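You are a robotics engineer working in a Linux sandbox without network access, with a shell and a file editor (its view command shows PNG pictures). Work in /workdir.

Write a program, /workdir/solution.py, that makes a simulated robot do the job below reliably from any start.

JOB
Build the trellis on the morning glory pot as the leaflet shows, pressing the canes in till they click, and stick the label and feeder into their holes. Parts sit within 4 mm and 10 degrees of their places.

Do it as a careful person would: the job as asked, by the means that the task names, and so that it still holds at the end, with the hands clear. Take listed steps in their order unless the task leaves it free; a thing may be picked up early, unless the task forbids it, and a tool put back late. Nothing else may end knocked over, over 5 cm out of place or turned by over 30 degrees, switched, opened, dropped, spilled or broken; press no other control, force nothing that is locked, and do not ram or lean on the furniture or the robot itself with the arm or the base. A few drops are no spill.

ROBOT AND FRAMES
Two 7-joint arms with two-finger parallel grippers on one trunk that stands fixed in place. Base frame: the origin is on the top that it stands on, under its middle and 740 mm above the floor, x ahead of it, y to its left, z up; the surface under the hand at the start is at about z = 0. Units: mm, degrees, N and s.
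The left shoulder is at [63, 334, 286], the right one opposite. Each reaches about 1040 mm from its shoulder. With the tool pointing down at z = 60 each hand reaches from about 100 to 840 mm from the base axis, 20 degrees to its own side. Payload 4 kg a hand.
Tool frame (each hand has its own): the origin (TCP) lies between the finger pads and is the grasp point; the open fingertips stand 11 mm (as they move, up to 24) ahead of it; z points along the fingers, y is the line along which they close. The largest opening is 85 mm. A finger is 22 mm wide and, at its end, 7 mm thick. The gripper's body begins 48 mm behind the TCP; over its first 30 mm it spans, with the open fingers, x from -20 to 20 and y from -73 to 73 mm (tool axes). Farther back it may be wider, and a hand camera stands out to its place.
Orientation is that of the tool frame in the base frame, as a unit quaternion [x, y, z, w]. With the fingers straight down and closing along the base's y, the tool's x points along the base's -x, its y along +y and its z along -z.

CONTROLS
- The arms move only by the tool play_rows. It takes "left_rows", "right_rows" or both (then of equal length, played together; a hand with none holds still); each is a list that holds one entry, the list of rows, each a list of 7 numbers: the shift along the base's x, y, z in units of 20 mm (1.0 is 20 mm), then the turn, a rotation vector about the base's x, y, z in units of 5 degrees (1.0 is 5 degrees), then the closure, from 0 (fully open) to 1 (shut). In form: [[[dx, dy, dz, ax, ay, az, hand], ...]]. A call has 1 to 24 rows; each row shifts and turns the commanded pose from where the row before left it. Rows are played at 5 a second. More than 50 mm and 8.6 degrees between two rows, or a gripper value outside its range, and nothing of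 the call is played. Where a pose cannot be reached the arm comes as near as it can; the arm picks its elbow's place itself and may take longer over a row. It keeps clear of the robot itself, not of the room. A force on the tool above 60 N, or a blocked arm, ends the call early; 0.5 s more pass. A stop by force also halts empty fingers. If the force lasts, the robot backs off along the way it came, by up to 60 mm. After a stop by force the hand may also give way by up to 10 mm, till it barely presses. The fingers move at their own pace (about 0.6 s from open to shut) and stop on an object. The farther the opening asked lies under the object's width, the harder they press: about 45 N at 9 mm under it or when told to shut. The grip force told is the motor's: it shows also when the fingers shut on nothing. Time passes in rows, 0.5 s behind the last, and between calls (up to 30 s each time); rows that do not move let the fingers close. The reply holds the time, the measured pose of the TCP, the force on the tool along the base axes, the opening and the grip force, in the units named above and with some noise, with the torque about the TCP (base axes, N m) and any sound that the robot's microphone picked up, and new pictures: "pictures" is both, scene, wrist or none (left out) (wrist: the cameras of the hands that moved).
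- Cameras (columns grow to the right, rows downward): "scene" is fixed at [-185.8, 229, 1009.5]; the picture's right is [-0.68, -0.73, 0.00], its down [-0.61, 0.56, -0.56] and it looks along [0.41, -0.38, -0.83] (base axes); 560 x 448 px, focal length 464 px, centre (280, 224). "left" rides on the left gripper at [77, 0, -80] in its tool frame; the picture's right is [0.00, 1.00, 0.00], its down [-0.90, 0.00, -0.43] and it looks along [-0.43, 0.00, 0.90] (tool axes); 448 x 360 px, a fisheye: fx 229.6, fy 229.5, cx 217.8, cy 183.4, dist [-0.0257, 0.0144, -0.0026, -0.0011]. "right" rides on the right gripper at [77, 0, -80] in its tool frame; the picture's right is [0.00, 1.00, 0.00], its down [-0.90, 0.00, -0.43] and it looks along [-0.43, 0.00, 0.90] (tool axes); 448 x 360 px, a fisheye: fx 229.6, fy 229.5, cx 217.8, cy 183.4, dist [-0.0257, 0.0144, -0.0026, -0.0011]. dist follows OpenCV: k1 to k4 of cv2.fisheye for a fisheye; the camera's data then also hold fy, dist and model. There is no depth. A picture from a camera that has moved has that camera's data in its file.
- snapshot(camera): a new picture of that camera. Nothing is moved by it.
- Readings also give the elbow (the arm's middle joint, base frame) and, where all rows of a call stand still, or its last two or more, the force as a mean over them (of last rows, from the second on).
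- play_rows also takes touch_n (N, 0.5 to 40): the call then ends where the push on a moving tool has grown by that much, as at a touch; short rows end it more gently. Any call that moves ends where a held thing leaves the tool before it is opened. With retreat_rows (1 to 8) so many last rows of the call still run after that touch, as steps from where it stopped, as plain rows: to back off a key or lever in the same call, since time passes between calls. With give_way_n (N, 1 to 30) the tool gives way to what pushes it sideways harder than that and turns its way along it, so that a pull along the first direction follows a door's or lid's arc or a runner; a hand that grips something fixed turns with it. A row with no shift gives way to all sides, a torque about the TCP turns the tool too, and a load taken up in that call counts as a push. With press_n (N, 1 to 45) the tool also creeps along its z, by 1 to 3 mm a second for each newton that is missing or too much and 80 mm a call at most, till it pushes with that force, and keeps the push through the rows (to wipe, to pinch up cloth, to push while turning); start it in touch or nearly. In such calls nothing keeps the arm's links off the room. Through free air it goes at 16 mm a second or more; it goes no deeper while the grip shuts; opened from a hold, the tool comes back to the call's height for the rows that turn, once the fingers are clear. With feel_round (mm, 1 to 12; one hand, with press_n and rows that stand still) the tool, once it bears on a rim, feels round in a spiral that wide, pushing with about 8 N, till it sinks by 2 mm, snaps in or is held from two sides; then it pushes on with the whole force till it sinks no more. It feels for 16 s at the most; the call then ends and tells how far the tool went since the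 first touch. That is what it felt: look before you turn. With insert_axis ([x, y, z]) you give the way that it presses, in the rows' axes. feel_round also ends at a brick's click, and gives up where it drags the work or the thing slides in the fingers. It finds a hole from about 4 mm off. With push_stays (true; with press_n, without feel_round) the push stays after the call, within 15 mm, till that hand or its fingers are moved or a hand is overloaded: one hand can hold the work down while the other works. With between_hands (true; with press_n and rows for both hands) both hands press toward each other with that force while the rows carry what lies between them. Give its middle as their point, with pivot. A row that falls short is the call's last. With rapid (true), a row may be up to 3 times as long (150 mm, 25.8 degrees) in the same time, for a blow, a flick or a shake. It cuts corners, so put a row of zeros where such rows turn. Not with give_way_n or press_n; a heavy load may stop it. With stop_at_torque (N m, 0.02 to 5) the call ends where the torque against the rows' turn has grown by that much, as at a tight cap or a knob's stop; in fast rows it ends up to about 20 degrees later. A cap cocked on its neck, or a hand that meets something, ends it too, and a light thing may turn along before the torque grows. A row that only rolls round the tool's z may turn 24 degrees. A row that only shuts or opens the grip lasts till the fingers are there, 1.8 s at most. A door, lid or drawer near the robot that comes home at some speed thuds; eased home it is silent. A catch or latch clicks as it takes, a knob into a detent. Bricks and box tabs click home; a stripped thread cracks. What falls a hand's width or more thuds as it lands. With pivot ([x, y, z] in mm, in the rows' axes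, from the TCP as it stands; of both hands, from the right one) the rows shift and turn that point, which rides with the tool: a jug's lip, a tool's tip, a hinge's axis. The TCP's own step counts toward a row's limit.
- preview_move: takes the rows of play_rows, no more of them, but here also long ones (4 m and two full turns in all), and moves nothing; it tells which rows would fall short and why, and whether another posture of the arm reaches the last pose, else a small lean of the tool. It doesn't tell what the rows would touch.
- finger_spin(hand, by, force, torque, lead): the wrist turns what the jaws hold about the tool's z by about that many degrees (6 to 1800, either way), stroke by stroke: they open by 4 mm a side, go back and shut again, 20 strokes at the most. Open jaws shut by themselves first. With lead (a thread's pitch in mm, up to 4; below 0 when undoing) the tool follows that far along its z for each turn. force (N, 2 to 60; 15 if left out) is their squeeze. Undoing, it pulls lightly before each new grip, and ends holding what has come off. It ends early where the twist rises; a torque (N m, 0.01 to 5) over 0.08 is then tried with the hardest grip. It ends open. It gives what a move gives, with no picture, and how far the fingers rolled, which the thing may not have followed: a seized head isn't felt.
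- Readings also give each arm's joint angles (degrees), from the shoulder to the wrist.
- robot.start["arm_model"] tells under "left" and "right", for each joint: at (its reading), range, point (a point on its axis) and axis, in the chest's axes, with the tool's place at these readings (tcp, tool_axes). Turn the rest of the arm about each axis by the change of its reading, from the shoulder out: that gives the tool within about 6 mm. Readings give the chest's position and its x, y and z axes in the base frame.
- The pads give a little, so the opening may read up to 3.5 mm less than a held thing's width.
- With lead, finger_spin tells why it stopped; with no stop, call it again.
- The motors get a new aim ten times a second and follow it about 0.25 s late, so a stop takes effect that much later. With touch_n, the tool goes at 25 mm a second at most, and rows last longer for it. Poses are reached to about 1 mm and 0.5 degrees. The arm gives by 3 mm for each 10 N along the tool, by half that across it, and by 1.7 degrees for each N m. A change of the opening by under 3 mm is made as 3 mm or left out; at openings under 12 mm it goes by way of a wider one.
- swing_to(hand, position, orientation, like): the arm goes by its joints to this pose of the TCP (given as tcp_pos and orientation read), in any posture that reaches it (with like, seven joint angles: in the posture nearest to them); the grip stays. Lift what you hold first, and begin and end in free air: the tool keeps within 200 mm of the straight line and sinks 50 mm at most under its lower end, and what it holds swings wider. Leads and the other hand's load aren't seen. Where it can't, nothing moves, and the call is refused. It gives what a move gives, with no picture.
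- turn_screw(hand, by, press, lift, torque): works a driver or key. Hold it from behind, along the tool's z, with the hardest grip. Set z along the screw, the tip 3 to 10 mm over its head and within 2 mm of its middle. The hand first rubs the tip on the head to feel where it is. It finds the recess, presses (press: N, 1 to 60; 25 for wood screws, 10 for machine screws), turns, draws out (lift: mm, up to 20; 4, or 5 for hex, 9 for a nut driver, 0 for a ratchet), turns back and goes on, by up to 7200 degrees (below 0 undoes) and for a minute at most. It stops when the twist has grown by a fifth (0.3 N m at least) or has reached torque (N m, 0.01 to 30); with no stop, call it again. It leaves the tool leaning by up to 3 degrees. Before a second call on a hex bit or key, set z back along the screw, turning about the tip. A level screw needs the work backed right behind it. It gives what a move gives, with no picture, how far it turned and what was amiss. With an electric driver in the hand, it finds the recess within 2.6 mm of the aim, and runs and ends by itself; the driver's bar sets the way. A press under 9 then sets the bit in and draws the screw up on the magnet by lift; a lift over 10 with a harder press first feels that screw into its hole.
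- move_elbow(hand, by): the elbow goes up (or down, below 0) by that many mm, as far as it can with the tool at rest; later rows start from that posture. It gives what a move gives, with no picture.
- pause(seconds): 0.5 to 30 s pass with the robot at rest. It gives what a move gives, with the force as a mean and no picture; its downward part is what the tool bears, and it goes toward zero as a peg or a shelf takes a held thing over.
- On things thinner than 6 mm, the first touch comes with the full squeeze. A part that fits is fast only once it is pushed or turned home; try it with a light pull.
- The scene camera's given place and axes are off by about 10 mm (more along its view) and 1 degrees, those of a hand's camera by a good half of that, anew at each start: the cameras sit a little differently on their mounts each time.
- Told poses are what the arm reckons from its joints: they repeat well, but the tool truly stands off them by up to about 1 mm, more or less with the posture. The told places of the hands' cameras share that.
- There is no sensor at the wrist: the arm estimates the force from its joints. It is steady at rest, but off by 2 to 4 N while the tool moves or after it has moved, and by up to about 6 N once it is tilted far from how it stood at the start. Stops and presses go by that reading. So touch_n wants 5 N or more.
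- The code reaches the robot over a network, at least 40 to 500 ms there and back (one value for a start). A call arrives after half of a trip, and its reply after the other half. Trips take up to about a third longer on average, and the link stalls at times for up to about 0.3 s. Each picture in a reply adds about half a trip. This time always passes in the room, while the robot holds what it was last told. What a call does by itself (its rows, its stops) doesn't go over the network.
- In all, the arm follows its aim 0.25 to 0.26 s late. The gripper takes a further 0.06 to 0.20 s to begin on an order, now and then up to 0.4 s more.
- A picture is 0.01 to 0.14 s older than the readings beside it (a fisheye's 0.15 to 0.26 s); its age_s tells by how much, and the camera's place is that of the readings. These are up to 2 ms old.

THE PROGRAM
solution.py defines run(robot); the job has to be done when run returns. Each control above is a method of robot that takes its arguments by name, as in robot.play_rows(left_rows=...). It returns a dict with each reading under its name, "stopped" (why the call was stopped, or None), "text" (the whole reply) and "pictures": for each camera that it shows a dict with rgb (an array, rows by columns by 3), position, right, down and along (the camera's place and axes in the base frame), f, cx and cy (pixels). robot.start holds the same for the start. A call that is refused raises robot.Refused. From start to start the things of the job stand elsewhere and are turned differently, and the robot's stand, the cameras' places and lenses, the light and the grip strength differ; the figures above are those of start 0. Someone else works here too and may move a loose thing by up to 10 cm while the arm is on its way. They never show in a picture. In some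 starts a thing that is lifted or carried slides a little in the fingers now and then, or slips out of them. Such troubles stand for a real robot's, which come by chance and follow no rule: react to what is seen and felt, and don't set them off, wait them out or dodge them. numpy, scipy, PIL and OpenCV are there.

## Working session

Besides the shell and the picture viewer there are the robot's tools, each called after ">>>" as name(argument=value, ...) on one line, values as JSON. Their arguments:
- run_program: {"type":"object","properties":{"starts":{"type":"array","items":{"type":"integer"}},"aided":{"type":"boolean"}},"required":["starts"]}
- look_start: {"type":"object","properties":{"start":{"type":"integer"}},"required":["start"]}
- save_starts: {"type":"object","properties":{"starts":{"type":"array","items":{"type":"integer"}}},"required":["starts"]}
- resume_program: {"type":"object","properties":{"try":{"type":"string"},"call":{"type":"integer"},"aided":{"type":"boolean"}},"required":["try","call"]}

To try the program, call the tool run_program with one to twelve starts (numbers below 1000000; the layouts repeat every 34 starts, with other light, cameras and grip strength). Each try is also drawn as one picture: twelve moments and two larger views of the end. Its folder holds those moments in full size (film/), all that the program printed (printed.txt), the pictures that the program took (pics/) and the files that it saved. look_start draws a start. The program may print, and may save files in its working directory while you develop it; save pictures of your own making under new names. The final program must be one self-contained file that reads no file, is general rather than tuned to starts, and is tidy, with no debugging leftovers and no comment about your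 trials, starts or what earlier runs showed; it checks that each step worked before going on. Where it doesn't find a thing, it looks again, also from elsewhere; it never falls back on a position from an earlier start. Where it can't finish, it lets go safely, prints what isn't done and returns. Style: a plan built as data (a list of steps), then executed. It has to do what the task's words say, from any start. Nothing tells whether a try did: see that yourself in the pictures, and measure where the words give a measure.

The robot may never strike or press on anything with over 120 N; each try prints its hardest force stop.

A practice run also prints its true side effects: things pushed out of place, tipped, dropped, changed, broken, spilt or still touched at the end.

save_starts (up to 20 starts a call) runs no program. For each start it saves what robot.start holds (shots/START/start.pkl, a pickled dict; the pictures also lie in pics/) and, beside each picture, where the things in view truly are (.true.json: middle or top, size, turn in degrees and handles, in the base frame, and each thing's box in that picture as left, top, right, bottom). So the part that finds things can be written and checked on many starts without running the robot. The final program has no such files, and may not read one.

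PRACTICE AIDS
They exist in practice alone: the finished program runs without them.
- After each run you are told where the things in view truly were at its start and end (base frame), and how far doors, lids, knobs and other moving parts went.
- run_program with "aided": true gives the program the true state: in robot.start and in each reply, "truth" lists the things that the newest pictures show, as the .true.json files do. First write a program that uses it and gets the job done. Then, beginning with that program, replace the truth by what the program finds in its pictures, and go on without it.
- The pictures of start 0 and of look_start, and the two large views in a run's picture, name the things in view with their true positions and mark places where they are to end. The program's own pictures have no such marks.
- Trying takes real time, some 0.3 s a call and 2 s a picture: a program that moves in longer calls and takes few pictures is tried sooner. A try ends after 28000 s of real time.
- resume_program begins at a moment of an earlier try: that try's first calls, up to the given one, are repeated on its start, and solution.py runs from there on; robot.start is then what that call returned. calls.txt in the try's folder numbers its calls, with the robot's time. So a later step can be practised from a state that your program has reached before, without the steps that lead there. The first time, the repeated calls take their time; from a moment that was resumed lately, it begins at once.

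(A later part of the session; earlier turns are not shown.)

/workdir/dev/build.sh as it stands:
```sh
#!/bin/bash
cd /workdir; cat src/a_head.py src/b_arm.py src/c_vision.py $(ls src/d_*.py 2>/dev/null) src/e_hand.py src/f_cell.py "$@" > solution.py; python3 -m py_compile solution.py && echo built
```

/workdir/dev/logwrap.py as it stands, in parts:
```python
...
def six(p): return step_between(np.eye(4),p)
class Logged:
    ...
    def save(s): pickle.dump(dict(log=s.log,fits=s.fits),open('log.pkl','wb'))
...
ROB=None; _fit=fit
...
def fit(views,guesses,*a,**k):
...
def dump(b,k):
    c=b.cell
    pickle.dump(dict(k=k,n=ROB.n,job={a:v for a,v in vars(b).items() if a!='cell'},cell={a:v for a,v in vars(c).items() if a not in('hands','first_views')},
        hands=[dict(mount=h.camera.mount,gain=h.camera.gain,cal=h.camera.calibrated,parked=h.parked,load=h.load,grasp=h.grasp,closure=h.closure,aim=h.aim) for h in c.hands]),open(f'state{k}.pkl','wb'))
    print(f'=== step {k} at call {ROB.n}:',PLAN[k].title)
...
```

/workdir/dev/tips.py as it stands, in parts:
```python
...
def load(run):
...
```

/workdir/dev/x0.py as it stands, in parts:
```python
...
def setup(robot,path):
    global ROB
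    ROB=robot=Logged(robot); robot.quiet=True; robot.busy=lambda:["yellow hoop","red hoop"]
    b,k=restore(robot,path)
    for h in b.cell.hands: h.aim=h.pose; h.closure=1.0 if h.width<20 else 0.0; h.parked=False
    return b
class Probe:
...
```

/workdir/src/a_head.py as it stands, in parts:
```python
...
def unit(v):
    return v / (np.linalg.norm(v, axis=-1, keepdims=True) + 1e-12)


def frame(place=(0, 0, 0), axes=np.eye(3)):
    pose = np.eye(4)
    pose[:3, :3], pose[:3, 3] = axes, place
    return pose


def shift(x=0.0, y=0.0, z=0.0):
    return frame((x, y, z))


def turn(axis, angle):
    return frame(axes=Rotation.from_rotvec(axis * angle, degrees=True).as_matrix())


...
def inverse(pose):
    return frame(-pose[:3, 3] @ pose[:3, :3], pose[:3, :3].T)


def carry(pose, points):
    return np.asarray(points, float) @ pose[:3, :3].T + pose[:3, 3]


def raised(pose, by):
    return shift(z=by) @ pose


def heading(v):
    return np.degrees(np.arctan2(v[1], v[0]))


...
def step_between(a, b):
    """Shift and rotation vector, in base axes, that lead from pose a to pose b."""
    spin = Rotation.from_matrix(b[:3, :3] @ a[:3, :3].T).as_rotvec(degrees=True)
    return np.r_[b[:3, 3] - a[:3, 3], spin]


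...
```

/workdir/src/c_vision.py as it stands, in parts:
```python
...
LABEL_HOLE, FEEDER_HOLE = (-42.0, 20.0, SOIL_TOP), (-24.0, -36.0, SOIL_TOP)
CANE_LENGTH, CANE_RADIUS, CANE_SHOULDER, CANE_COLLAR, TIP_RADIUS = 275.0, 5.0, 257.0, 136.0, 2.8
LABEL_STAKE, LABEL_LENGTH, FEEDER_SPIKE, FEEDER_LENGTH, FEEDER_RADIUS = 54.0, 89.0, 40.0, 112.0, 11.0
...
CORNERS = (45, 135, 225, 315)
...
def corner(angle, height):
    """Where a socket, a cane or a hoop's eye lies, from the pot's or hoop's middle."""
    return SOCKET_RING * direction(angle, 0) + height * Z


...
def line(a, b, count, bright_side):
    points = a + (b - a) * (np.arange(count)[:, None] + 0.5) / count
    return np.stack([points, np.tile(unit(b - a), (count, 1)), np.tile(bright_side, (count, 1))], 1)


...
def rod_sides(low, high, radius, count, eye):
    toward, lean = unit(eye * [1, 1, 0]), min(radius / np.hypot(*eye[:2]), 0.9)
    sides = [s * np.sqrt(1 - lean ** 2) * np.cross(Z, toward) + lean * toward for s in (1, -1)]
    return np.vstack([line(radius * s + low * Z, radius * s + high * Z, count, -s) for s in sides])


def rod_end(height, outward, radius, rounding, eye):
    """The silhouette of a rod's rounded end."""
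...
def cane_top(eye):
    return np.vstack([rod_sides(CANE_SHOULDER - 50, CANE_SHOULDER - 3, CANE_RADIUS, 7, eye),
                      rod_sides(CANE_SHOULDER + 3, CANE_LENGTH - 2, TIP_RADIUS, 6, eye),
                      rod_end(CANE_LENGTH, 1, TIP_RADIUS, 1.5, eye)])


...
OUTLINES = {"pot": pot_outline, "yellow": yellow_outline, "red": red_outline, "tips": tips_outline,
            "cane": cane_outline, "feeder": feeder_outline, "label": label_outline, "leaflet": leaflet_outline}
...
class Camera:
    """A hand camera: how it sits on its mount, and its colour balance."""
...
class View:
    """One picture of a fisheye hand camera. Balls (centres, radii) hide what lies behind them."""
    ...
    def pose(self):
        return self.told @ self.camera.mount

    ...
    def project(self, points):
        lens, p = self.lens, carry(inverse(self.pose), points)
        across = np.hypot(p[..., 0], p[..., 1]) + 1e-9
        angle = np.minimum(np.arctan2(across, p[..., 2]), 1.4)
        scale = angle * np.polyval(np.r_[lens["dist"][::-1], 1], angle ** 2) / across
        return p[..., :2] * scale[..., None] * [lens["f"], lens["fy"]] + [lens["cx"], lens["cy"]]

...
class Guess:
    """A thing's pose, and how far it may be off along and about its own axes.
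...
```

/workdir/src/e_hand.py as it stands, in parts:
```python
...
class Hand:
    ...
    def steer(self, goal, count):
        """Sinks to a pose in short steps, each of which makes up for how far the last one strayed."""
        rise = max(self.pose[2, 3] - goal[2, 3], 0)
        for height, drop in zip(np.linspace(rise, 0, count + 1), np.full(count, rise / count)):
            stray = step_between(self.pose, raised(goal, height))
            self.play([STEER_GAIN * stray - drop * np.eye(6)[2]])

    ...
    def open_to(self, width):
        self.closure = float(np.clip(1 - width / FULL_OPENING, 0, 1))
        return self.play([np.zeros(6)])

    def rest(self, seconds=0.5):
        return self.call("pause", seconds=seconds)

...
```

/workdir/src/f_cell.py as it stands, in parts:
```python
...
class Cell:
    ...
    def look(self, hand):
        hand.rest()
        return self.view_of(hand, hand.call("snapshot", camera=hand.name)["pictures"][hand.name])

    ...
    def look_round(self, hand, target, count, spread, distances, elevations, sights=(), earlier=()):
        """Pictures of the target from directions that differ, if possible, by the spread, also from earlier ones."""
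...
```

```bash
cd /workdir && ls runs/014_start9 runs/014_start9/pics | head -40; cat runs/014_start9/printed.txt | cut -c1-260 | head -50; ls v | tail -30
```

```text
runs/014_start9:
calls.txt
film
film.png
log.pkl
pics
printed.txt
solution.py

runs/014_start9/pics:
511_left.json
511_left.png
513_right.json
513_right.png
520_left.json
520_left.png
522_right.json
522_right.png
525_left.json
525_left.png
527_right.json
527_right.png
530_left.json
530_left.png
532_right.json
532_right.png
535_left.json
535_left.png
537_right.json
537_right.png
545_left.json
545_left.png
547_right.json
547_right.png
550_left.json
550_left.png
552_right.json
552_right.png
555_left.json
555_left.png
start F [-2.9 -0.4  1. ] hoop [ 404.9 -410.   342.5] -0.71 tips [ 404.7 -410.2] -0.3 eyes [ 0.3 -0.5 -0.1] [0.8 0.7 0.3] [ 0.8 -0.8  1.2] [-0.8  0.3  0.8] ct [0, 0, 0, 0] ([405.0, -410.0, 106.0], -90.0, 0)
at 0,0 F [-1.2 -1.  -0.4] hoop [ 405.  -410.1  342.4] -0.71 tips [ 404.9 -410.3] -0.25 eyes [ 0.2 -0.6 -0.3] [0.8 0.5 0.1] [ 0.3 -0.   1. ] [-0.9  0.2  0.6] ct [0, 0, 0, 0] ([405.0, -410.0, 106.0], -90.0, 0)
   down F [-1.4 -1.7  0.5] hoop [ 404.8 -410.   341.2] -0.71 tips [ 404.5 -410.3] -0.31 eyes [ 0.3 -0.5 -1.5] [ 1.   0.6 -1.1] [ 0.2  0.2 -0.1] [-0.5  0.3 -0.5] ct [0, 0, 0, 0] ([405.0, -410.0, 106.0], -90.0, 0)
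   down F [-1.1 -1.   2.4] hoop [ 404.9 -410.1  340.1] -0.74 tips [ 404.5 -410.1] -0.31 eyes [ 0.5 -0.7 -2.5] [ 1.1  0.3 -2. ] [ 0.3  0.  -1.3] [-0.6  0.1 -1.7] ct [0, 0, 0, 0] ([405.0, -410.0, 106.0], -90.0, 0)
   down F [-1.1 -1.   5.2] hoop [ 405.  -410.1  339.8] -0.67 tips [ 404.6 -410.1] -0.31 eyes [ 0.5 -0.7 -2.6] [ 0.8  0.5 -2.2] [ 0.7 -0.7 -1.7] [-0.3 -0.  -2.2] ct [0, 0, 0, 0] ([405.0, -410.0, 106.0], -90.0, 0)
  MOVED plant label [364.0, -390.0, 115.0] -91.0 -> [364.0, -393.0, 115.0] -91.0 1
  MOVED plant feeder [380.0, -448.0, 126.0] -7.0 -> [379.0, -451.0, 127.0] -7.0 3
  MOVED morning glory pot [405.0, -410.0, 106.0] -90.0 -> [405.0, -413.0, 106.0] -90.0 1
  MOVED plant label [363.0, -394.0, 115.0] -91.0 -> [363.0, -391.0, 115.0] -92.0 2
at -0.7,0 F [-1.7 -5.4  2. ] hoop [ 404.3 -410.8  341.8] -0.66 tips [ 403.2 -411.8] -1.51 eyes [-0.1  2.1 -2.3] [ 0.4 -0.2 -1.7] [ 3.1 -0.4  2. ] [1.7 2.6 1.3] ct [0, 0, 0, 0] ([404.0, -413.0, 106.0], -92.0, 0)
   down F [-0.7 -4.8  1.3] hoop [ 404.  -410.6  341.4] -0.71 tips [ 403.  -411.8] -1.57 eyes [-0.2  2.3 -2.2] [-0.3  0.5 -1.6] [ 2.9 -0.2  1. ] [1.7 2.6 0.4] ct [0, 0, 0, 0] ([403.0, -413.0, 106.0], -92.0, 0)
   down F [-1.6 -4.3  2.1] hoop [ 404.2 -410.7  340.6] -0.69 tips [ 403. -412.] -1.65 eyes [-0.3  2.5 -2.1] [-0.4  0.5 -1.4] [ 3.2 -0.1 -0.7] [ 1.8  2.8 -1.3] ct [0, 0, 0, 0] ([403.0, -413.0, 106.0], -92.0, 0)
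   down F [-0.8 -4.6  2.4] hoop [ 404.  -410.6  340.3] -0.71 tips [ 403. -412.] -1.7 eyes [-0.7  2.7 -2.2] [-0.4  0.5 -1.6] [ 3.  -0.1 -1.3] [ 1.7  2.8 -1.9] ct [0, 0, 0, 0] ([403.0, -413.0, 106.0], -92.0, 0)
at 0.7,0 F [-3.2 -3.3  1.9] hoop [ 405.2 -410.2  341.8] -0.36 tips [ 403.9 -411.1] -1.46 eyes [-0.5  2.6 -0.6] [ 0.  -0.4 -2.1] [ 3.2 -1.1  0.2] [2.3 2.4 1.8] ct [0, 0, 0, 0] ([404.0, -413.0, 106.0], -92.0, 0)
   down F [-3.9 -4.8  2. ] hoop [ 405.4 -409.8  341.6] -0.51 tips [ 403.9 -411.1] -1.38 eyes [0.2 2.4 0.4] [ 0.2  0.6 -1.1] [ 3.3  0.9 -1.2] [2.  2.6 0.3] ct [0, 0, 0, 0] ([404.0, -413.0, 106.0], -91.0, 0)
   down F [-3.8 -5.1  2.6] hoop [ 405.4 -409.6  341.5] -0.5 tips [ 404.  -411.1] -1.3 eyes [0.1 2.5 0.4] [ 0.1  0.8 -0.8] [ 3.5 -0.2 -1.3] [ 1.9  2.7 -0.1] ct [0, 0, 0, 0] ([404.0, -412.0, 106.0], -91.0, 0)
   down F [-4.2 -5.8  4.8] hoop [ 405.3 -410.2  341.4] -0.49 tips [ 403.9 -411.6] -1.32 eyes [-0.   2.4  0.4] [ 0.4  0.4 -0.9] [ 3.6 -0.3 -1.6] [ 1.9  2.9 -0.3] ct [0, 0, 0, 0] ([404.0, -413.0, 106.0], -91.0, 0)
at 0,0.7 F [-2.4 -3.7  0.8] hoop [ 405.1 -409.4  343.6] -0.55 tips [ 403.9 -410.3] -1.75 eyes [-0.8  2.6  3.9] [-0.4  0.1 -0.7] [ 3.  -0.9 -0.7] [2.2 2.5 3.9] ct [0, 0, 0, 0] ([404.0, -412.0, 106.0], -92.0, 0)
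   down F [-2.9 -3.7  2.2] hoop [ 404.8 -408.8  343.6] -0.56 tips [ 403.9 -409.8] -1.67 eyes [-0.9  2.7  4.3] [-0.6  0.3 -0.3] [ 2.6 -0.6 -1. ] [1.9 2.8 3.5] ct [0, 0, 0, 0] ([404.0, -411.0, 106.0], -92.0, 0)
   down F [-3.  -2.9  3.4] hoop [ 404.7 -409.4  343.5] -0.54 tips [ 403.7 -410.5] -1.66 eyes [-0.9  2.9  4.5] [-0.3 -0.   0.2] [ 3.  -1.  -1.4] [2.  2.7 2.8] ct [0, 0, 0, 0] ([404.0, -412.0, 106.0], -92.0, 0)
   down F [-3.1 -3.8  5.9] hoop [ 404.3 -409.5  343.5] -0.49 tips [ 403.5 -410.8] -1.62 eyes [-1.1  2.9  4.6] [-0.7  0.3  1. ] [ 2.8 -0.7 -1.6] [1.9 3.  2.1] ct [0, 0, 0, 0] ([404.0, -412.0, 106.0], -92.0, 0)
at 0,-0.7 F [-0.4 -3.6  2.9] hoop [ 404.7 -410.4  343.6] -0.55 tips [ 403.7 -411.3] -1.78 eyes [-1.1  2.8  2.7] [-0.6 -0.3  0.6] [ 3.8 -1.2  0.4] [1.9 2.6 2.5] ct [0, 0, 0, 0] ([404.0, -412.0, 106.0], -92.0, 0)
   down F [-0.9 -2.1  2.2] hoop [ 404.5 -410.3  343.5] -0.6 tips [ 403.5 -411.6] -1.72 eyes [-0.9  2.7  3.6] [-0.8  0.3  1.5] [ 3.1 -1.  -0.6] [1.8 2.9 1.6] ct [0, 0, 0, 0] ([404.0, -412.0, 106.0], -92.0, 0)
   down F [-0.7 -2.7  1.2] hoop [ 404.7 -410.2  343. ] -0.73 tips [ 403.5 -411.3] -1.84 eyes [-0.6  2.8  3.5] [-0.3  0.1  2.2] [ 3.4 -0.6 -1.4] [ 2.   2.8 -0.2] ct [0, 0, 0, 0] ([404.0, -412.0, 106.0], -92.0, 0)
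   down F [-1.4 -1.8  3.3] hoop [ 405.2 -410.   342.6] -0.96 tips [ 403.4 -411.3] -1.89 eyes [0.1 2.8 3.2] [0.1 1.  2.4] [ 4.  -0.1 -2.1] [ 2.2  2.9 -1.2] ct [0, 0, 0, 0] ([404.0, -412.0, 106.0], -92.0, 0)
at -0.7,0.7 F [-2.7 -5.3  3.6] hoop [ 404.7 -409.1  345.8] -0.6 tips [ 403.4 -409.7] -2.13 eyes [-1.2  2.5  8.7] [-0.6 -1.   1.8] [ 4.  -1.4 -1.1] [2.5 2.8 5.7] ct [0, 0, 0, 0] ([404.0, -411.0, 106.0], -92.0, 0)
   down F [-2.7 -5.8  6. ] hoop [ 404.4 -409.6  345.7] -0.66 tips [ 403.2 -410.3] -2.08 eyes [-1.2  2.6  8.8] [-0.7 -0.7  2. ] [ 3.9 -1.3 -1.4] [2.1 2.8 5.5] ct [0, 0, 0, 0] ([404.0, -411.0, 106.0], -92.0, 0)
   down F [-3.  -6.2  9. ] hoop [ 404.3 -409.8  345.3] -0.67 tips [ 403.3 -410.5] -2.07 eyes [-1.2  2.5  8.3] [-0.9 -0.9  2. ] [ 3.8 -1.5 -1.7] [2.  2.9 4.6] ct [0, 0, 0, 0] ([404.0, -411.0, 106.0], -92.0, 0)
   down F [-3.1 -5.6  9.9] hoop [ 404.2 -409.7  344.7] -0.7 tips [ 403.2 -410.4] -2.03 eyes [-1.2  2.5  7.2] [-0.9 -0.6  2.5] [ 4.1 -1.2 -1.9] [2.  2.8 2.9] ct [0, 0, 0, 0] ([404.0, -411.0, 106.0], -92.0, 0)
at 0,0 F [-2.7 -4.9  5.6] hoop [ 404.6 -410.   345.5] -0.43 tips [ 403.4 -410.5] -2.1 eyes [-1.2  2.4  7.9] [-0.9 -1.4  2.4] [ 4.2 -1.9 -0.8] [2.3 2.8 4.7] ct [0, 0, 0, 0] ([404.0, -411.0, 106.0], -92.0, 0)
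   down F [-4.4 -5.6  7.1] hoop [ 404.7 -410.   345.4] -0.53 tips [ 403.6 -410.4] -2.01 eyes [-1.   2.5  8.6] [-0.9 -1.2  2.5] [ 4.1 -2.  -1.7] [2.2 2.8 4.3] ct [0, 0, 0, 0] ([404.0, -411.0, 106.0], -92.0, 0)
   down F [-4.1 -5.7  8.7] hoop [ 404.7 -410.   345.4] -0.52 tips [ 403.6 -410.5] -2.04 eyes [-1.3  2.5  8.6] [-0.9 -1.1  2.6] [ 4.4 -2.1 -1.8] [2.2 2.9 4.2] ct [0, 0, 0, 0] ([404.0, -411.0, 106.0], -92.0, 0)
   down F [-4.  -5.6 10.8] hoop [ 404.7 -410.1  345.2] -0.54 tips [ 403.5 -410.5] -2.09 eyes [-1.2  2.4  8.2] [-0.7 -1.3  2.6] [ 4.3 -1.9 -1.8] [2.4 2.8 3.9] ct [0, 0, 0, 0] ([404.0, -411.0, 106.0], -92.0, 0)
a.png
b.png
sc0.png
sc1.png
sc2.png
```

View /workdir/start0/pics/000_scene.png

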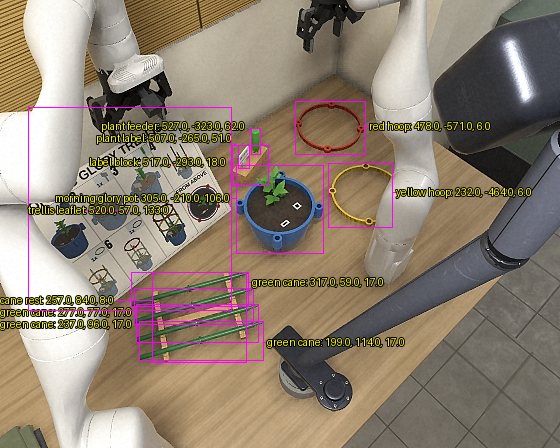

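```bash
cd /workdir && ls runs/014_start9/pics | grep png | tr '\n' ' '; python3 -c "
from PIL import Image
import glob
fs=sorted(glob.glob('runs/014_start9/pics/*.png'))
a=[Image.open(f).resize((896,720),Image.LANCZOS) for f in (fs[0],fs[1],fs[8],fs[9])]
W=Image.new('RGB',(1792,1440))
for i,x in enumerate(a): W.paste(x,((i%2)*896,(i//2)*720))
W.save('v/a.png')
"
```

```text
511_left.png 513_right.png 520_left.png 522_right.png 525_left.png 527_right.png 530_left.png 532_right.png 535_left.png 537_right.png 545_left.png 547_right.png 550_left.png 552_right.png 555_left.png 557_right.png 560_left.png 562_right.png 571_left.png 573_right.png 576_left.png 578_right.png 581_left.png 583_right.png 586_left.png 588_right.png 596_left.png 598_right.png 601_left.png 603_right.png 606_left.png 608_right.png 611_left.png 613_right.png 621_left.png 623_right.png 626_left.png 628_right.png 631_left.png 633_right.png 636_left.png 639_right.png 647_left.png 649_right.png 652_left.png 654_right.png 657_left.png 659_right.png 662_left.png 664_right.png 672_left.png 674_right.png 677_left.png 679_right.png 682_left.png 684_right.png 687_left.png 689_right.png 
```

View /workdir/v/a.png

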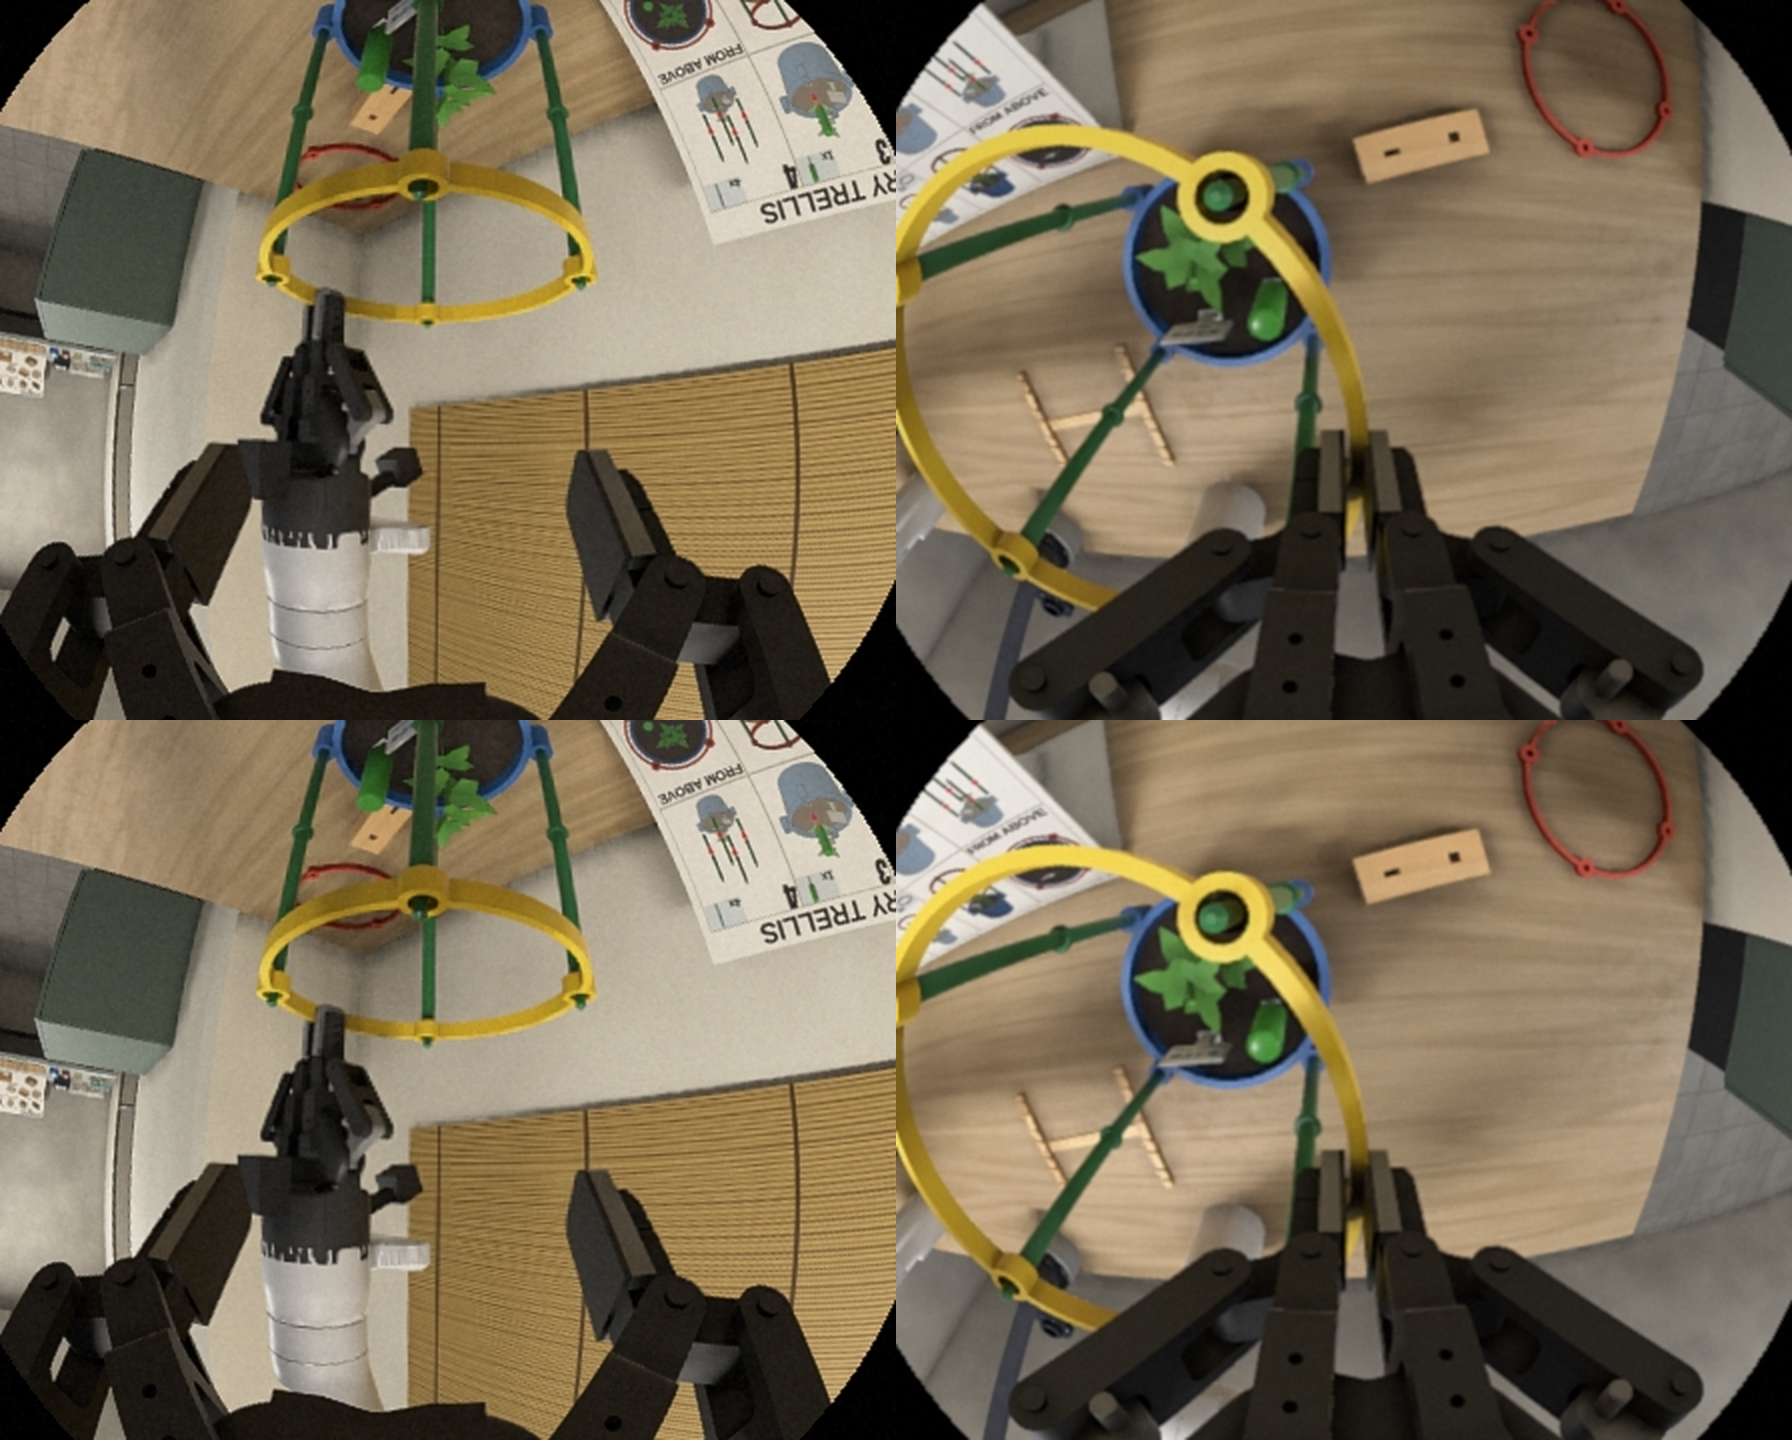

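```bash
cd /workdir && cat > dev/x1.py <<'E'
def run(robot):
    b=setup(robot,'/workdir/runs/012_start9/state7.pkl'); L,R=b.cell.hands
    P=Probe(b,R,'yellow',b.cell.things['pot'],shift(405.3,-409.8,348)@turn(Z,-0.7))
    print(R.pose.round(2), R.width)
    P('start'); base=R.pose
    R.open_to(18); R.rest(1)
    P('released')
    print([a for a in ROB.truth if 'hoop' in a['name']])
    ROB.save()
E
dev/build.sh src/g_job.py dev/logwrap.py dev/x0.py dev/x1.py
```

```text
built
```

>>> resume_program(try="012_start9", call=454, aided=true)

```text
start 9: the program ran to its end; ended at 930 s after 10 calls; force stops 0; side effects: none; picture: runs/015_start9/film.png
truly, at the start (base frame, mm): yellow hoop middle [146.0, -654.0, 6.0], turned -46.0 degrees; red hoop middle [584.0, -800.0, 6.0], turned 26.0 degrees; plant label middle [483.0, -557.0, 51.0], turned -77.0 degrees; plant feeder middle [497.0, -617.0, 62.0], turned -77.0 degrees; green cane middle [151.0, -176.0, 17.0], turned -172.0 degrees; green cane middle [193.0, -171.0, 17.0], turned 8.0 degrees; green cane middle [237.0, -165.0, 17.0], turned 8.0 degrees; green cane middle [280.0, -159.0, 17.0], turned 8.0 degrees; morning glory pot middle [405.0, -410.0, 106.0], turned -90.0 degrees; label block middle [490.0, -586.0, 18.0], turned -77.0 degrees; trellis leaflet middle [600.0, -79.0, 133.0], turned -85.0 degrees
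truly, at the end (base frame, mm): yellow hoop middle [405.0, -410.0, 347.0], turned -91.0 degrees; red hoop middle [584.0, -800.0, 6.0], turned 26.0 degrees; plant label middle [364.0, -390.0, 115.0], turned -91.0 degrees; plant feeder middle [380.0, -448.0, 126.0], turned -7.0 degrees; green cane middle [339.0, -344.0, 223.0], turned -104.0 degrees; green cane middle [471.0, -477.0, 223.0], turned 71.0 degrees; green cane middle [338.0, -476.0, 223.0], turned 73.0 degrees; green cane middle [472.0, -344.0, 223.0], turned -60.0 degrees; morning glory pot middle [405.0, -410.0, 106.0], turned -90.0 degrees; label block middle [490.0, -586.0, 18.0], turned -77.0 degrees
[[   1.     -0.09   -0.    392.3 ]
 [  -0.09   -1.     -0.   -501.2 ]
 [  -0.      0.     -1.    368.9 ]
 [   0.      0.      0.      1.  ]] 7.3
start F [-2.9 -0.4  1. ] hoop [ 404.9 -410.   342.5] -0.71 tips [ 404.7 -410.2] -0.3 eyes [ 0.3 -0.5 -0.1] [0.8 0.7 0.3] [ 0.8 -0.8  1.2] [-0.8  0.3  0.8] ct [0, 0, 0, 0] ([405.0, -410.0, 106.0], -90.0, 0)
released F [-2.7 -0.3  1.2] hoop [ 405.  -410.2  340.6] -0.73 tips [ 404.6 -410.3] -0.36 eyes [ 0.4 -0.8 -2.7] [ 1.   0.3 -2. ] [ 0.8 -1.1 -0.1] [-0.5  0.  -0.8] ct [0, 0, 0, 0] ([405.0, -410.0, 106.0], -90.0, 0)
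[{'name': 'yellow hoop', 'centre': [405.0, -410.0, 347.0], 'size': [193.0, 193.0, 12.0], 'yaw': -91.0, 'tilt': 1, 'foot_top_z': [339.0, 355.0]}, {'name': 'red hoop', 'centre': [584.0, -800.0, 6.0], 'size': [193.0, 193.0, 12.0], 'yaw': 26.0, 'tilt': 0, 'foot_top_z': [0.0, 12.0]}]
```

```bash
cd /workdir && cat > dev/x1.py <<'E'
def run(robot):
    b=setup(robot,'/workdir/runs/012_start9/state7.pkl'); L,R=b.cell.hands
    P=Probe(b,R,'yellow',b.cell.things['pot'],shift(405.3,-409.8,348)@turn(Z,-0.7))
    P('start'); base=R.pose
    for k in range(3):
        goal=shift(*P.pot[:2,3],343)@turn(Z,heading(P.pot[:2,0]))@P.grasp
        R.line(raised(R.aim,4)); R.steer(goal,5); P('aligned'); print('  err',step_between(goal,R.pose))
    R.open_to(18); R.rest(1)
    P('released')
    print([a for a in ROB.truth if 'yellow' in a['name']])
    ROB.save()
E
dev/build.sh src/g_job.py dev/logwrap.py dev/x0.py dev/x1.py
```

```text
built
```

>>> resume_program(try="012_start9", call=454, aided=true)

```text
start 9: the program ran to its end; ended at 955 s after 40 calls; force stops 0; side effects: none; picture: runs/016_start9/film.png
truly, at the start (base frame, mm): yellow hoop middle [146.0, -654.0, 6.0], turned -46.0 degrees; red hoop middle [584.0, -800.0, 6.0], turned 26.0 degrees; plant label middle [483.0, -557.0, 51.0], turned -77.0 degrees; plant feeder middle [497.0, -617.0, 62.0], turned -77.0 degrees; green cane middle [151.0, -176.0, 17.0], turned -172.0 degrees; green cane middle [193.0, -171.0, 17.0], turned 8.0 degrees; green cane middle [237.0, -165.0, 17.0], turned 8.0 degrees; green cane middle [280.0, -159.0, 17.0], turned 8.0 degrees; morning glory pot middle [405.0, -410.0, 106.0], turned -90.0 degrees; label block middle [490.0, -586.0, 18.0], turned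 -77.0 degrees; trellis leaflet middle [600.0, -79.0, 133.0], turned -85.0 degrees
truly, at the end (base frame, mm): yellow hoop middle [406.0, -410.0, 344.0], turned -90.0 degrees; red hoop middle [584.0, -800.0, 6.0], turned 26.0 degrees; plant label middle [364.0, -390.0, 115.0], turned -91.0 degrees; plant feeder middle [380.0, -448.0, 126.0], turned -7.0 degrees; green cane middle [339.0, -344.0, 223.0], turned -104.0 degrees; green cane middle [471.0, -477.0, 223.0], turned 71.0 degrees; green cane middle [338.0, -476.0, 223.0], turned 73.0 degrees; green cane middle [472.0, -344.0, 223.0], turned -60.0 degrees; morning glory pot middle [405.0, -410.0, 106.0], turned -90.0 degrees; label block middle [490.0, -586.0, 18.0], turned -77.0 degrees
start F [-2.9 -0.4  1. ] hoop [ 404.9 -410.   342.5] -0.71 tips [ 404.7 -410.2] -0.3 eyes [ 0.3 -0.5 -0.1] [0.8 0.7 0.3] [ 0.8 -0.8  1.2] [-0.8  0.3  0.8] ct [0, 0, 0, 0] ([405.0, -410.0, 106.0], -90.0, 0)
aligned F [-1.8 -0.5  0.2] hoop [ 404.9 -410.3  342.8] -0.73 tips [ 404.6 -410.1] -0.27 eyes [ 0.4 -1.2  0.7] [0.9 0.1 1.1] [ 0.4 -0.5  1. ] [-0.6 -0.3  0.6] ct [0, 0, 0, 0] ([405.0, -410.0, 106.0], -90.0, 0)
  err [-0.22 -0.18 -0.28  0.07  0.17 -0.41]
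aligned F [-2.9 -1.4 -0.4] hoop [ 405.2 -409.9  342.9] -0.24 tips [ 404.7 -410.2] -0.33 eyes [-0.1  0.2  1.4] [ 0.6 -0.1  0.8] [ 1.3 -1.1  0.5] [0.2 0.8 1.1] ct [0, 0, 0, 0] ([405.0, -410.0, 106.0], -90.0, 0)
  err [ 0.48  0.42 -0.19  0.14 -0.19  0.12]
aligned F [-1.2 -1.8 -1.5] hoop [ 405.2 -410.1  342.4] -0.23 tips [ 404.6 -410.3] -0.31 eyes [ 0.3 -0.2  0.5] [ 0.7  0.1 -0.1] [ 1.2 -0.8  0.4] [0.4 0.6 0.9] ct [0, 0, 0, 0] ([405.0, -410.0, 106.0], -90.0, 0)
  err [ 0.47  0.19 -0.04 -0.22 -0.25  0.09]
released F [-1.2 -1.7 -1. ] hoop [ 405.2 -410.3  338.2] -0.26 tips [ 404.7 -410.2] -0.29 eyes [ 0.2 -0.6 -6. ] [ 0.6  0.  -4.6] [ 1.4 -1.5 -1.6] [ 0.2  0.5 -3.1] ct [0, 0, 0, 0] ([405.0, -410.0, 106.0], -90.0, 0)
[{'name': 'yellow hoop', 'centre': [406.0, -410.0, 344.0], 'size': [193.0, 193.0, 12.0], 'yaw': -90.0, 'tilt': 1, 'foot_top_z': [335.0, 354.0]}]
```

```bash
cd /workdir && cat > dev/x1.py <<'E'
def run(robot):
    b=setup(robot,'/workdir/runs/012_start9/state7.pkl'); L,R=b.cell.hands; c=b.cell
    P=Probe(b,R,'yellow',b.cell.things['pot'],shift(405.3,-409.8,348)@turn(Z,-0.7))
    P('start'); R.load='yellow'; R.grasp=P.grasp
    R.line(raised(R.aim,25),4); R.line(raised(R.aim,60))
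    V=[c.look(R)]
    V+=c.look_round(L,carry(P.pot,330*Z),5,50,(200,230,270,320),(35,45,25))
    t,=_fit(V,[Guess('tips',P.pot,(3,3,3,0,0,1.5))],5,stray=0.5); print('tips',six(t.pose),t.support)
    G=_fit(V,[Guess('top',t.pose@frame(corner(a,85)),(2,2,2,0,0,0)) for a in CORNERS],2,stray=0.5)
    for a,g in zip(CORNERS,G): print(a,carry(inverse(t.pose),g.pose[:3,3])-corner(a,85),g.support,g.votes)
    pickle.dump((t.pose,[(v.lens,v.camera.mount) for v in V]),open('tips.pkl','wb'))
    ROB.save()
E
dev/build.sh src/g_job.py dev/logwrap.py dev/x0.py dev/x1.py
```

```text
built
```

>>> resume_program(try="012_start9", call=454, aided=true)

```text
start 9: the program ran to its end; ended at 984 s after 34 calls; force stops 0; side effects: mg low is still touched; picture: runs/017_start9/film.png
truly, at the start (base frame, mm): yellow hoop middle [146.0, -654.0, 6.0], turned -46.0 degrees; red hoop middle [584.0, -800.0, 6.0], turned 26.0 degrees; plant label middle [483.0, -557.0, 51.0], turned -77.0 degrees; plant feeder middle [497.0, -617.0, 62.0], turned -77.0 degrees; green cane middle [151.0, -176.0, 17.0], turned -172.0 degrees; green cane middle [193.0, -171.0, 17.0], turned 8.0 degrees; green cane middle [237.0, -165.0, 17.0], turned 8.0 degrees; green cane middle [280.0, -159.0, 17.0], turned 8.0 degrees; morning glory pot middle [405.0, -410.0, 106.0], turned -90.0 degrees; label block middle [490.0, -586.0, 18.0], turned -77.0 degrees; trellis leaflet middle [600.0, -79.0, 133.0], turned -85.0 degrees
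truly, at the end (base frame, mm): yellow hoop middle [405.0, -410.0, 434.0], turned -91.0 degrees; red hoop middle [584.0, -800.0, 6.0], turned 26.0 degrees; plant label middle [364.0, -390.0, 115.0], turned -91.0 degrees; plant feeder middle [380.0, -448.0, 126.0], turned -7.0 degrees; green cane middle [339.0, -344.0, 223.0], turned -104.0 degrees; green cane middle [471.0, -477.0, 223.0], turned 71.0 degrees; green cane middle [338.0, -476.0, 223.0], turned 73.0 degrees; green cane middle [472.0, -344.0, 223.0], turned -60.0 degrees; morning glory pot middle [405.0, -410.0, 106.0], turned -90.0 degrees; trellis leaflet middle [600.0, -79.0, 133.0], turned -85.0 degrees; label block middle [490.0, -586.0, 18.0], turned -77.0 degrees; cane rest middle [215.0, -170.0, 8.0], turned -82.0 degrees
start F [-2.9 -0.4  1. ] hoop [ 404.9 -410.   342.5] -0.71 tips [ 404.7 -410.2] -0.3 eyes [ 0.3 -0.5 -0.1] [0.8 0.7 0.3] [ 0.8 -0.8  1.2] [-0.8  0.3  0.8] ct [0, 0, 0, 0] ([405.0, -410.0, 106.0], -90.0, 0)
tips [ 404.18 -409.29   -1.07    0.     -0.     -0.33] 0.696969696969697
45 [ 0.24 -0.07 -0.17] 0.6363636363636364 183
135 [-0.25 -0.08 -0.21] 0.6666666666666666 177
225 [-0.19 -0.66 -0.51] 0.6296296296296297 182
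315 [-0.01  0.14  0.04] 0.2727272727272727 155
```

```bash
cd /workdir && export OMP_NUM_THREADS=1 OPENBLAS_NUM_THREADS=1 && cat dev/tips.py && cat > dev/t_tip.py <<'E'
import sys,pickle,numpy as np,cv2
sys.path.insert(0,'/workdir')
exec(''.join(open(f'/workdir/src/{f}.py').read() for f in ('a_head','b_arm','c_vision','d_find','e_hand','f_cell')))
pose,L=pickle.load(open('/workdir/runs/017_start9/tips.pkl','rb'))
rows=[]
for lens,m in L:
    c=Camera(); c.mount=m; v=View(lens,c,(np.zeros((0,3)),np.zeros(0)))
    row=[]
    for a in CORNERS:
        p=carry(pose,corner(a,345)); d=np.linalg.norm(p-v.pose[:3,3]); e=unit(v.pose[:3,3]-p)
        r=unit(np.cross(Z,e)); u=np.cross(e,r)
        g=np.stack(np.meshgrid(np.arange(-14,14,0.1),np.arange(20,-20,-0.1)),-1)
        px=v.project(p+g[...,:1]*r+g[...,1:]*u).astype('f4')
        im=cv2.remap(np.clip(v.rgb*1.3,0,255).astype('u1'),px,None,cv2.INTER_CUBIC)
        cv2.putText(im,f'{a} d{d:.0f} el{np.degrees(np.arcsin(e[2])):.0f}',(4,14),0,0.5,(255,0,0),1)
        row.append(im)
    rows.append(np.vstack(row))
cv2.imwrite('/workdir/v/a.png',np.hstack(rows)[...,::-1])
E
python3 dev/t_tip.py
```

```text
exec(open('dev/ov.py').read())
import solution as S
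S.OUTLINES['top']=lambda eye:[('green',cane_top(eye))]
def load(run):
    d=pickle.load(open(f'runs/{run}/log.pkl','rb')); P={n:p for n,c,p,T in d['log']}
    def views(fi):
        V=[]
        for k,m,*_ in d['fits'][fi][2]:
            cam=Camera(); cam.mount=m; v=View(P[k],cam,(np.array([[0,0,-999.]]),np.array([1.]))); v.no=k; V.append(v)
        return V
    return d,views
```

View /workdir/v/a.png

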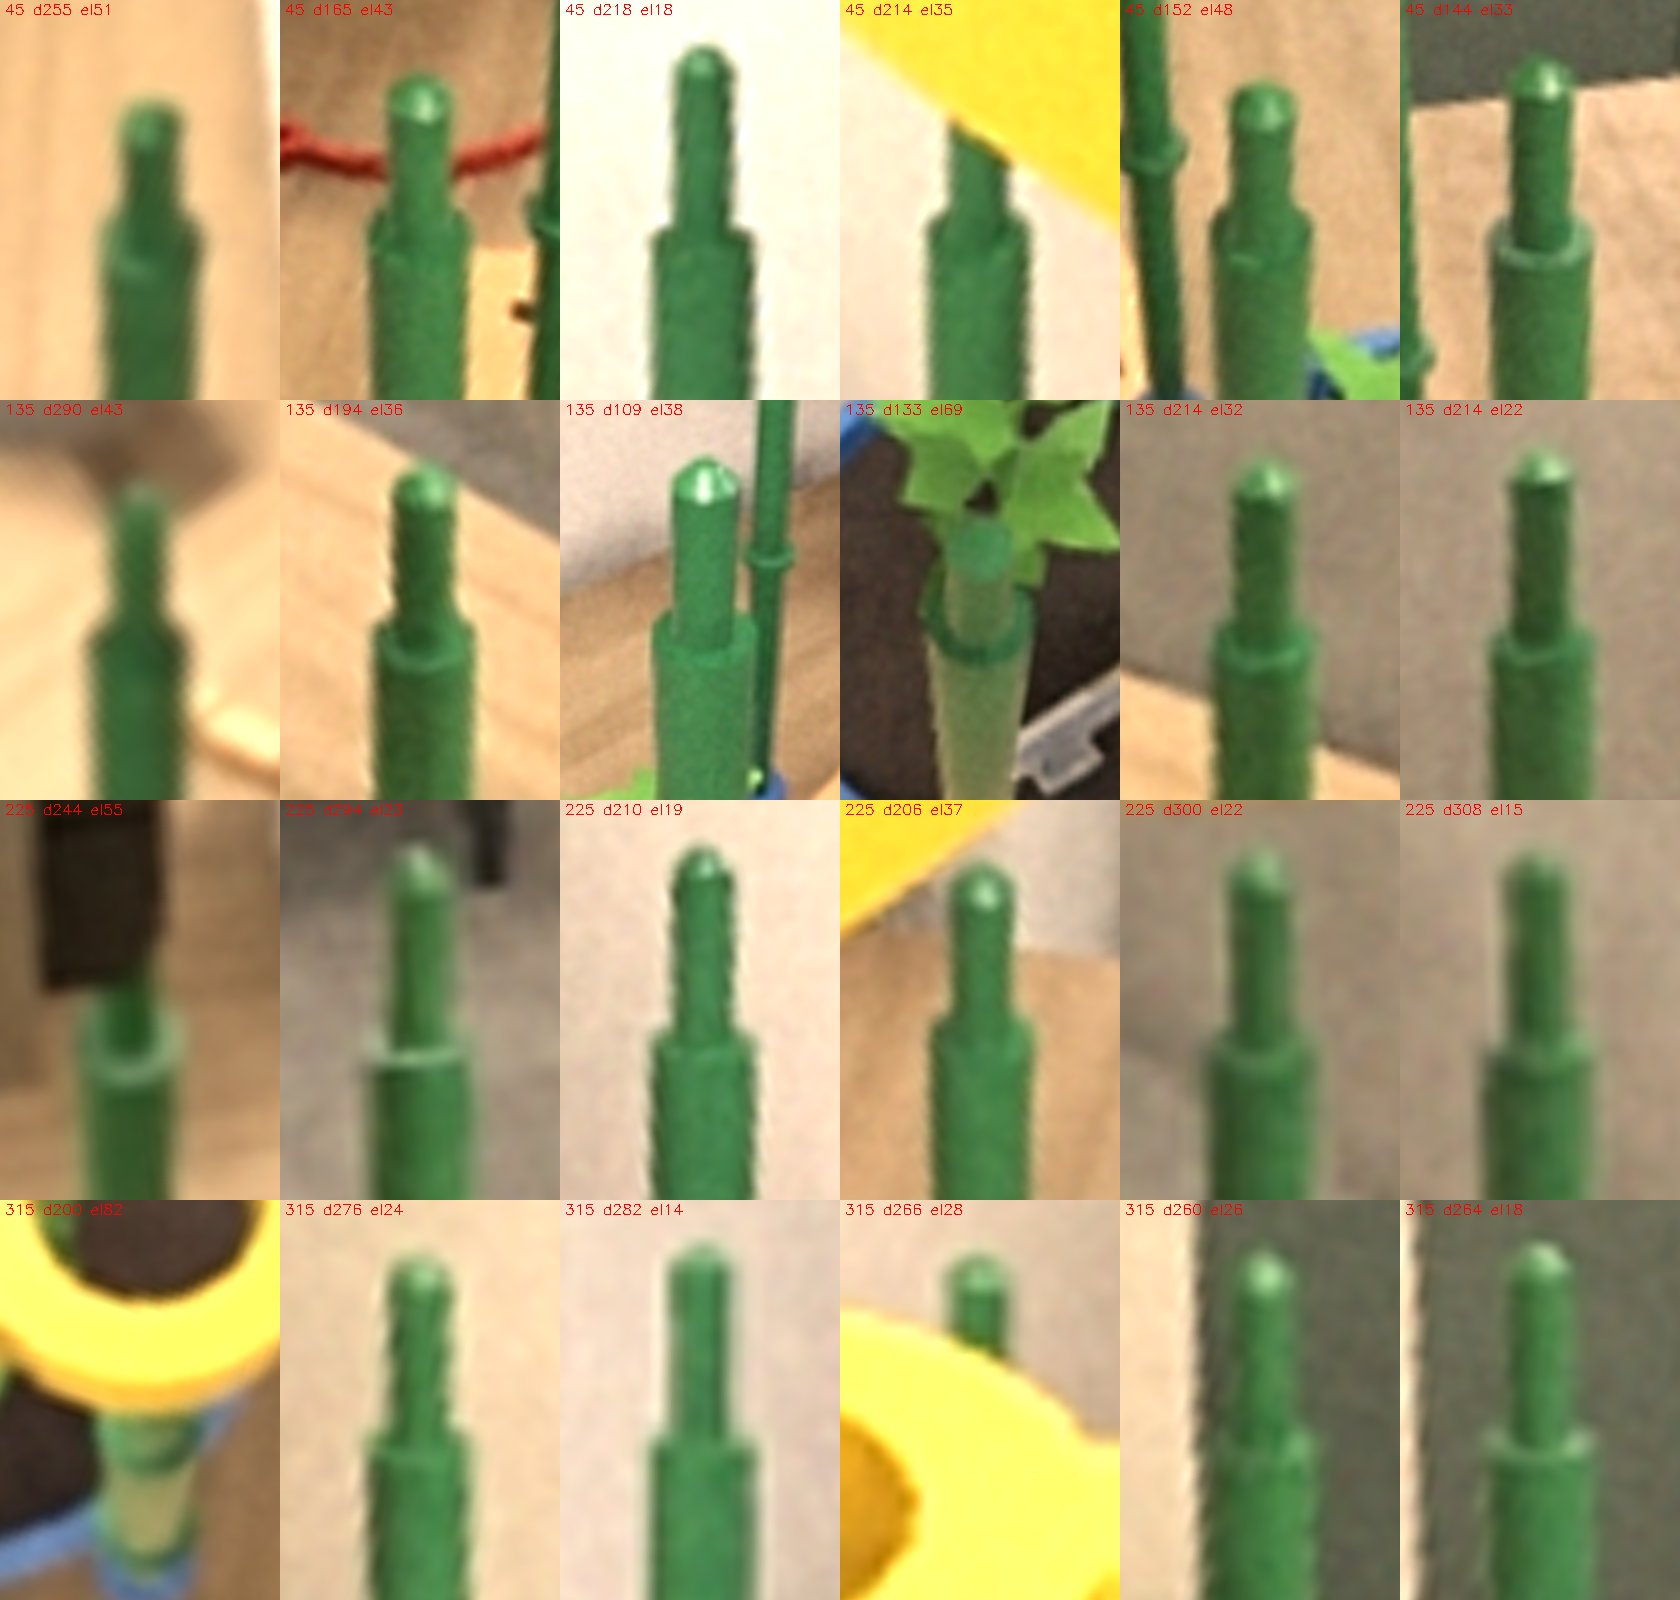

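```bash
cd /workdir && export OMP_NUM_THREADS=1 OPENBLAS_NUM_THREADS=1 && cat > dev/t_tip2.py <<'E'
import sys,pickle,numpy as np,cv2
exec(''.join(open(f'/workdir/src/{f}.py').read() for f in ('a_head','b_arm','c_vision','d_find','e_hand','f_cell')))
np.set_printoptions(precision=2,suppress=True)
pose,L=pickle.load(open('/workdir/runs/017_start9/tips.pkl','rb'))
V=[]
for lens,m in L:
    c=Camera(); c.mount=m; V.append(View(lens,c,(np.array([[0,0,-999.]]),np.array([1.]))))
OUTLINES['top']=lambda eye:[('green',cane_top(eye))]
for sh,tr,ro in ((257,2.8,1.5),(255,3,1.5),(255,3,2.2),(255,3,2.9)):
    def cane_top(eye):
        return np.vstack([rod_sides(sh - 50, sh - 3, CANE_RADIUS, 7, eye),rod_sides(sh + 4, CANE_LENGTH - 4, tr, 6, eye),rod_end(CANE_LENGTH, 1, tr, ro, eye)])
    t,=fit(V[1:],[Guess('tips',pose,(3,3,3,0,0,1.5))],5,stray=0.5); print(sh,tr,ro,step_between(np.eye(4),t.pose),t.support,t.votes)
    G=fit(V[1:],[Guess('top',t.pose@frame(corner(a,85)),(2,2,2,0,0,0)) for a in CORNERS],2,stray=0.5)
    for a,g in zip(CORNERS,G): print('   ',a,carry(inverse(t.pose),g.pose[:3,3])-corner(a,85),round(g.support,2),g.votes)
E
python3 dev/t_tip2.py
```

```text
257 2.8 1.5 [ 404.01 -409.02   -0.93    0.     -0.     -0.32] 0.6893939393939394 603
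    45 [0.11 0.03 0.12] 0.67 151
    135 [-0.05  0.   -0.01] 0.64 143
    225 [-0.   -0.23 -0.29] 1.0 165
    315 [-0.17  0.55  0.3 ] 0.45 146
255 3 1.5 [ 404.   -408.96   -0.93    0.     -0.     -0.32] 0.6818181818181818 603
    45 [ 0.1  -0.12 -0.01] 0.7 151
    135 [-0.15 -0.07 -0.08] 0.58 141
    225 [-0.01 -0.19 -0.25] 1.0 165
    315 [-0.15  0.44  0.3 ] 0.45 146
255 3 2.2 [ 404.01 -409.     -0.67    0.     -0.     -0.31] 0.6818181818181818 600
    45 [ 0.12 -0.1  -0.  ] 0.7 152
    135 [-0.14 -0.03 -0.01] 0.61 142
    225 [ 0.   -0.18 -0.31] 1.0 165
    315 [-0.15  0.5   0.24] 0.45 146
255 3 2.9 [ 404.04 -409.01   -0.38    0.     -0.     -0.33] 0.6818181818181818 601
    45 [ 0.11 -0.09  0.01] 0.67 151
    135 [-0.14 -0.03  0.07] 0.61 142
    225 [-0.02 -0.28 -0.4 ] 1.0 165
    315 [-0.14  0.51  0.19] 0.48 146
```

```bash
cd /workdir && python3 - <<'E'
s=open('src/c_vision.py').read()
s=s.replace("275.0, 5.0, 257.0, 136.0, 2.8","275.0, 5.0, 255.0, 136.0, 3.0")
s=s.replace("rod_sides(CANE_SHOULDER + 3, CANE_LENGTH - 2, TIP_RADIUS, 6, eye)","rod_sides(CANE_SHOULDER + 4, CANE_LENGTH - 4, TIP_RADIUS, 6, eye)").replace("rod_end(CANE_LENGTH, 1, TIP_RADIUS, 1.5, eye)","rod_end(CANE_LENGTH, 1, TIP_RADIUS, 2.9, eye)")
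open('src/c_vision.py','w').write(s)
s=open('dev/x0.py').read()
s=s.replace("257*Z","255*Z").replace("[2]-342","[2]-340")
open('dev/x0.py','w').write(s)
E
cat > dev/x1.py <<'E'
def run(robot):
    b=setup(robot,'/workdir/runs/012_start9/state7.pkl'); L,R=b.cell.hands
    P=Probe(b,R,'yellow',b.cell.things['pot'],shift(405.3,-409.8,348)@turn(Z,-0.7))
    P('start'); base=R.pose
    R.open_to(18); R.rest(1)
    for k in range(3):
        P('released'); print([a for a in ROB.truth if 'yellow' in a['name']]); R.rest(10)
    R.open_to(40); P('wide')
    R.line(raised(R.aim,30)); P.grasp=None
    P('away'); print([a for a in ROB.truth if 'yellow' in a['name']])
    V=b.cell.look_round(L,carry(P.pot,340*Z),4,50,(200,230,270,320),(5,10,15))
    pickle.dump((P.pot,[(v.lens,v.camera.mount) for v in V]),open('tips.pkl','wb'))
    ROB.save()
E
dev/build.sh src/g_job.py dev/logwrap.py dev/x0.py dev/x1.py
```

```text
built
```

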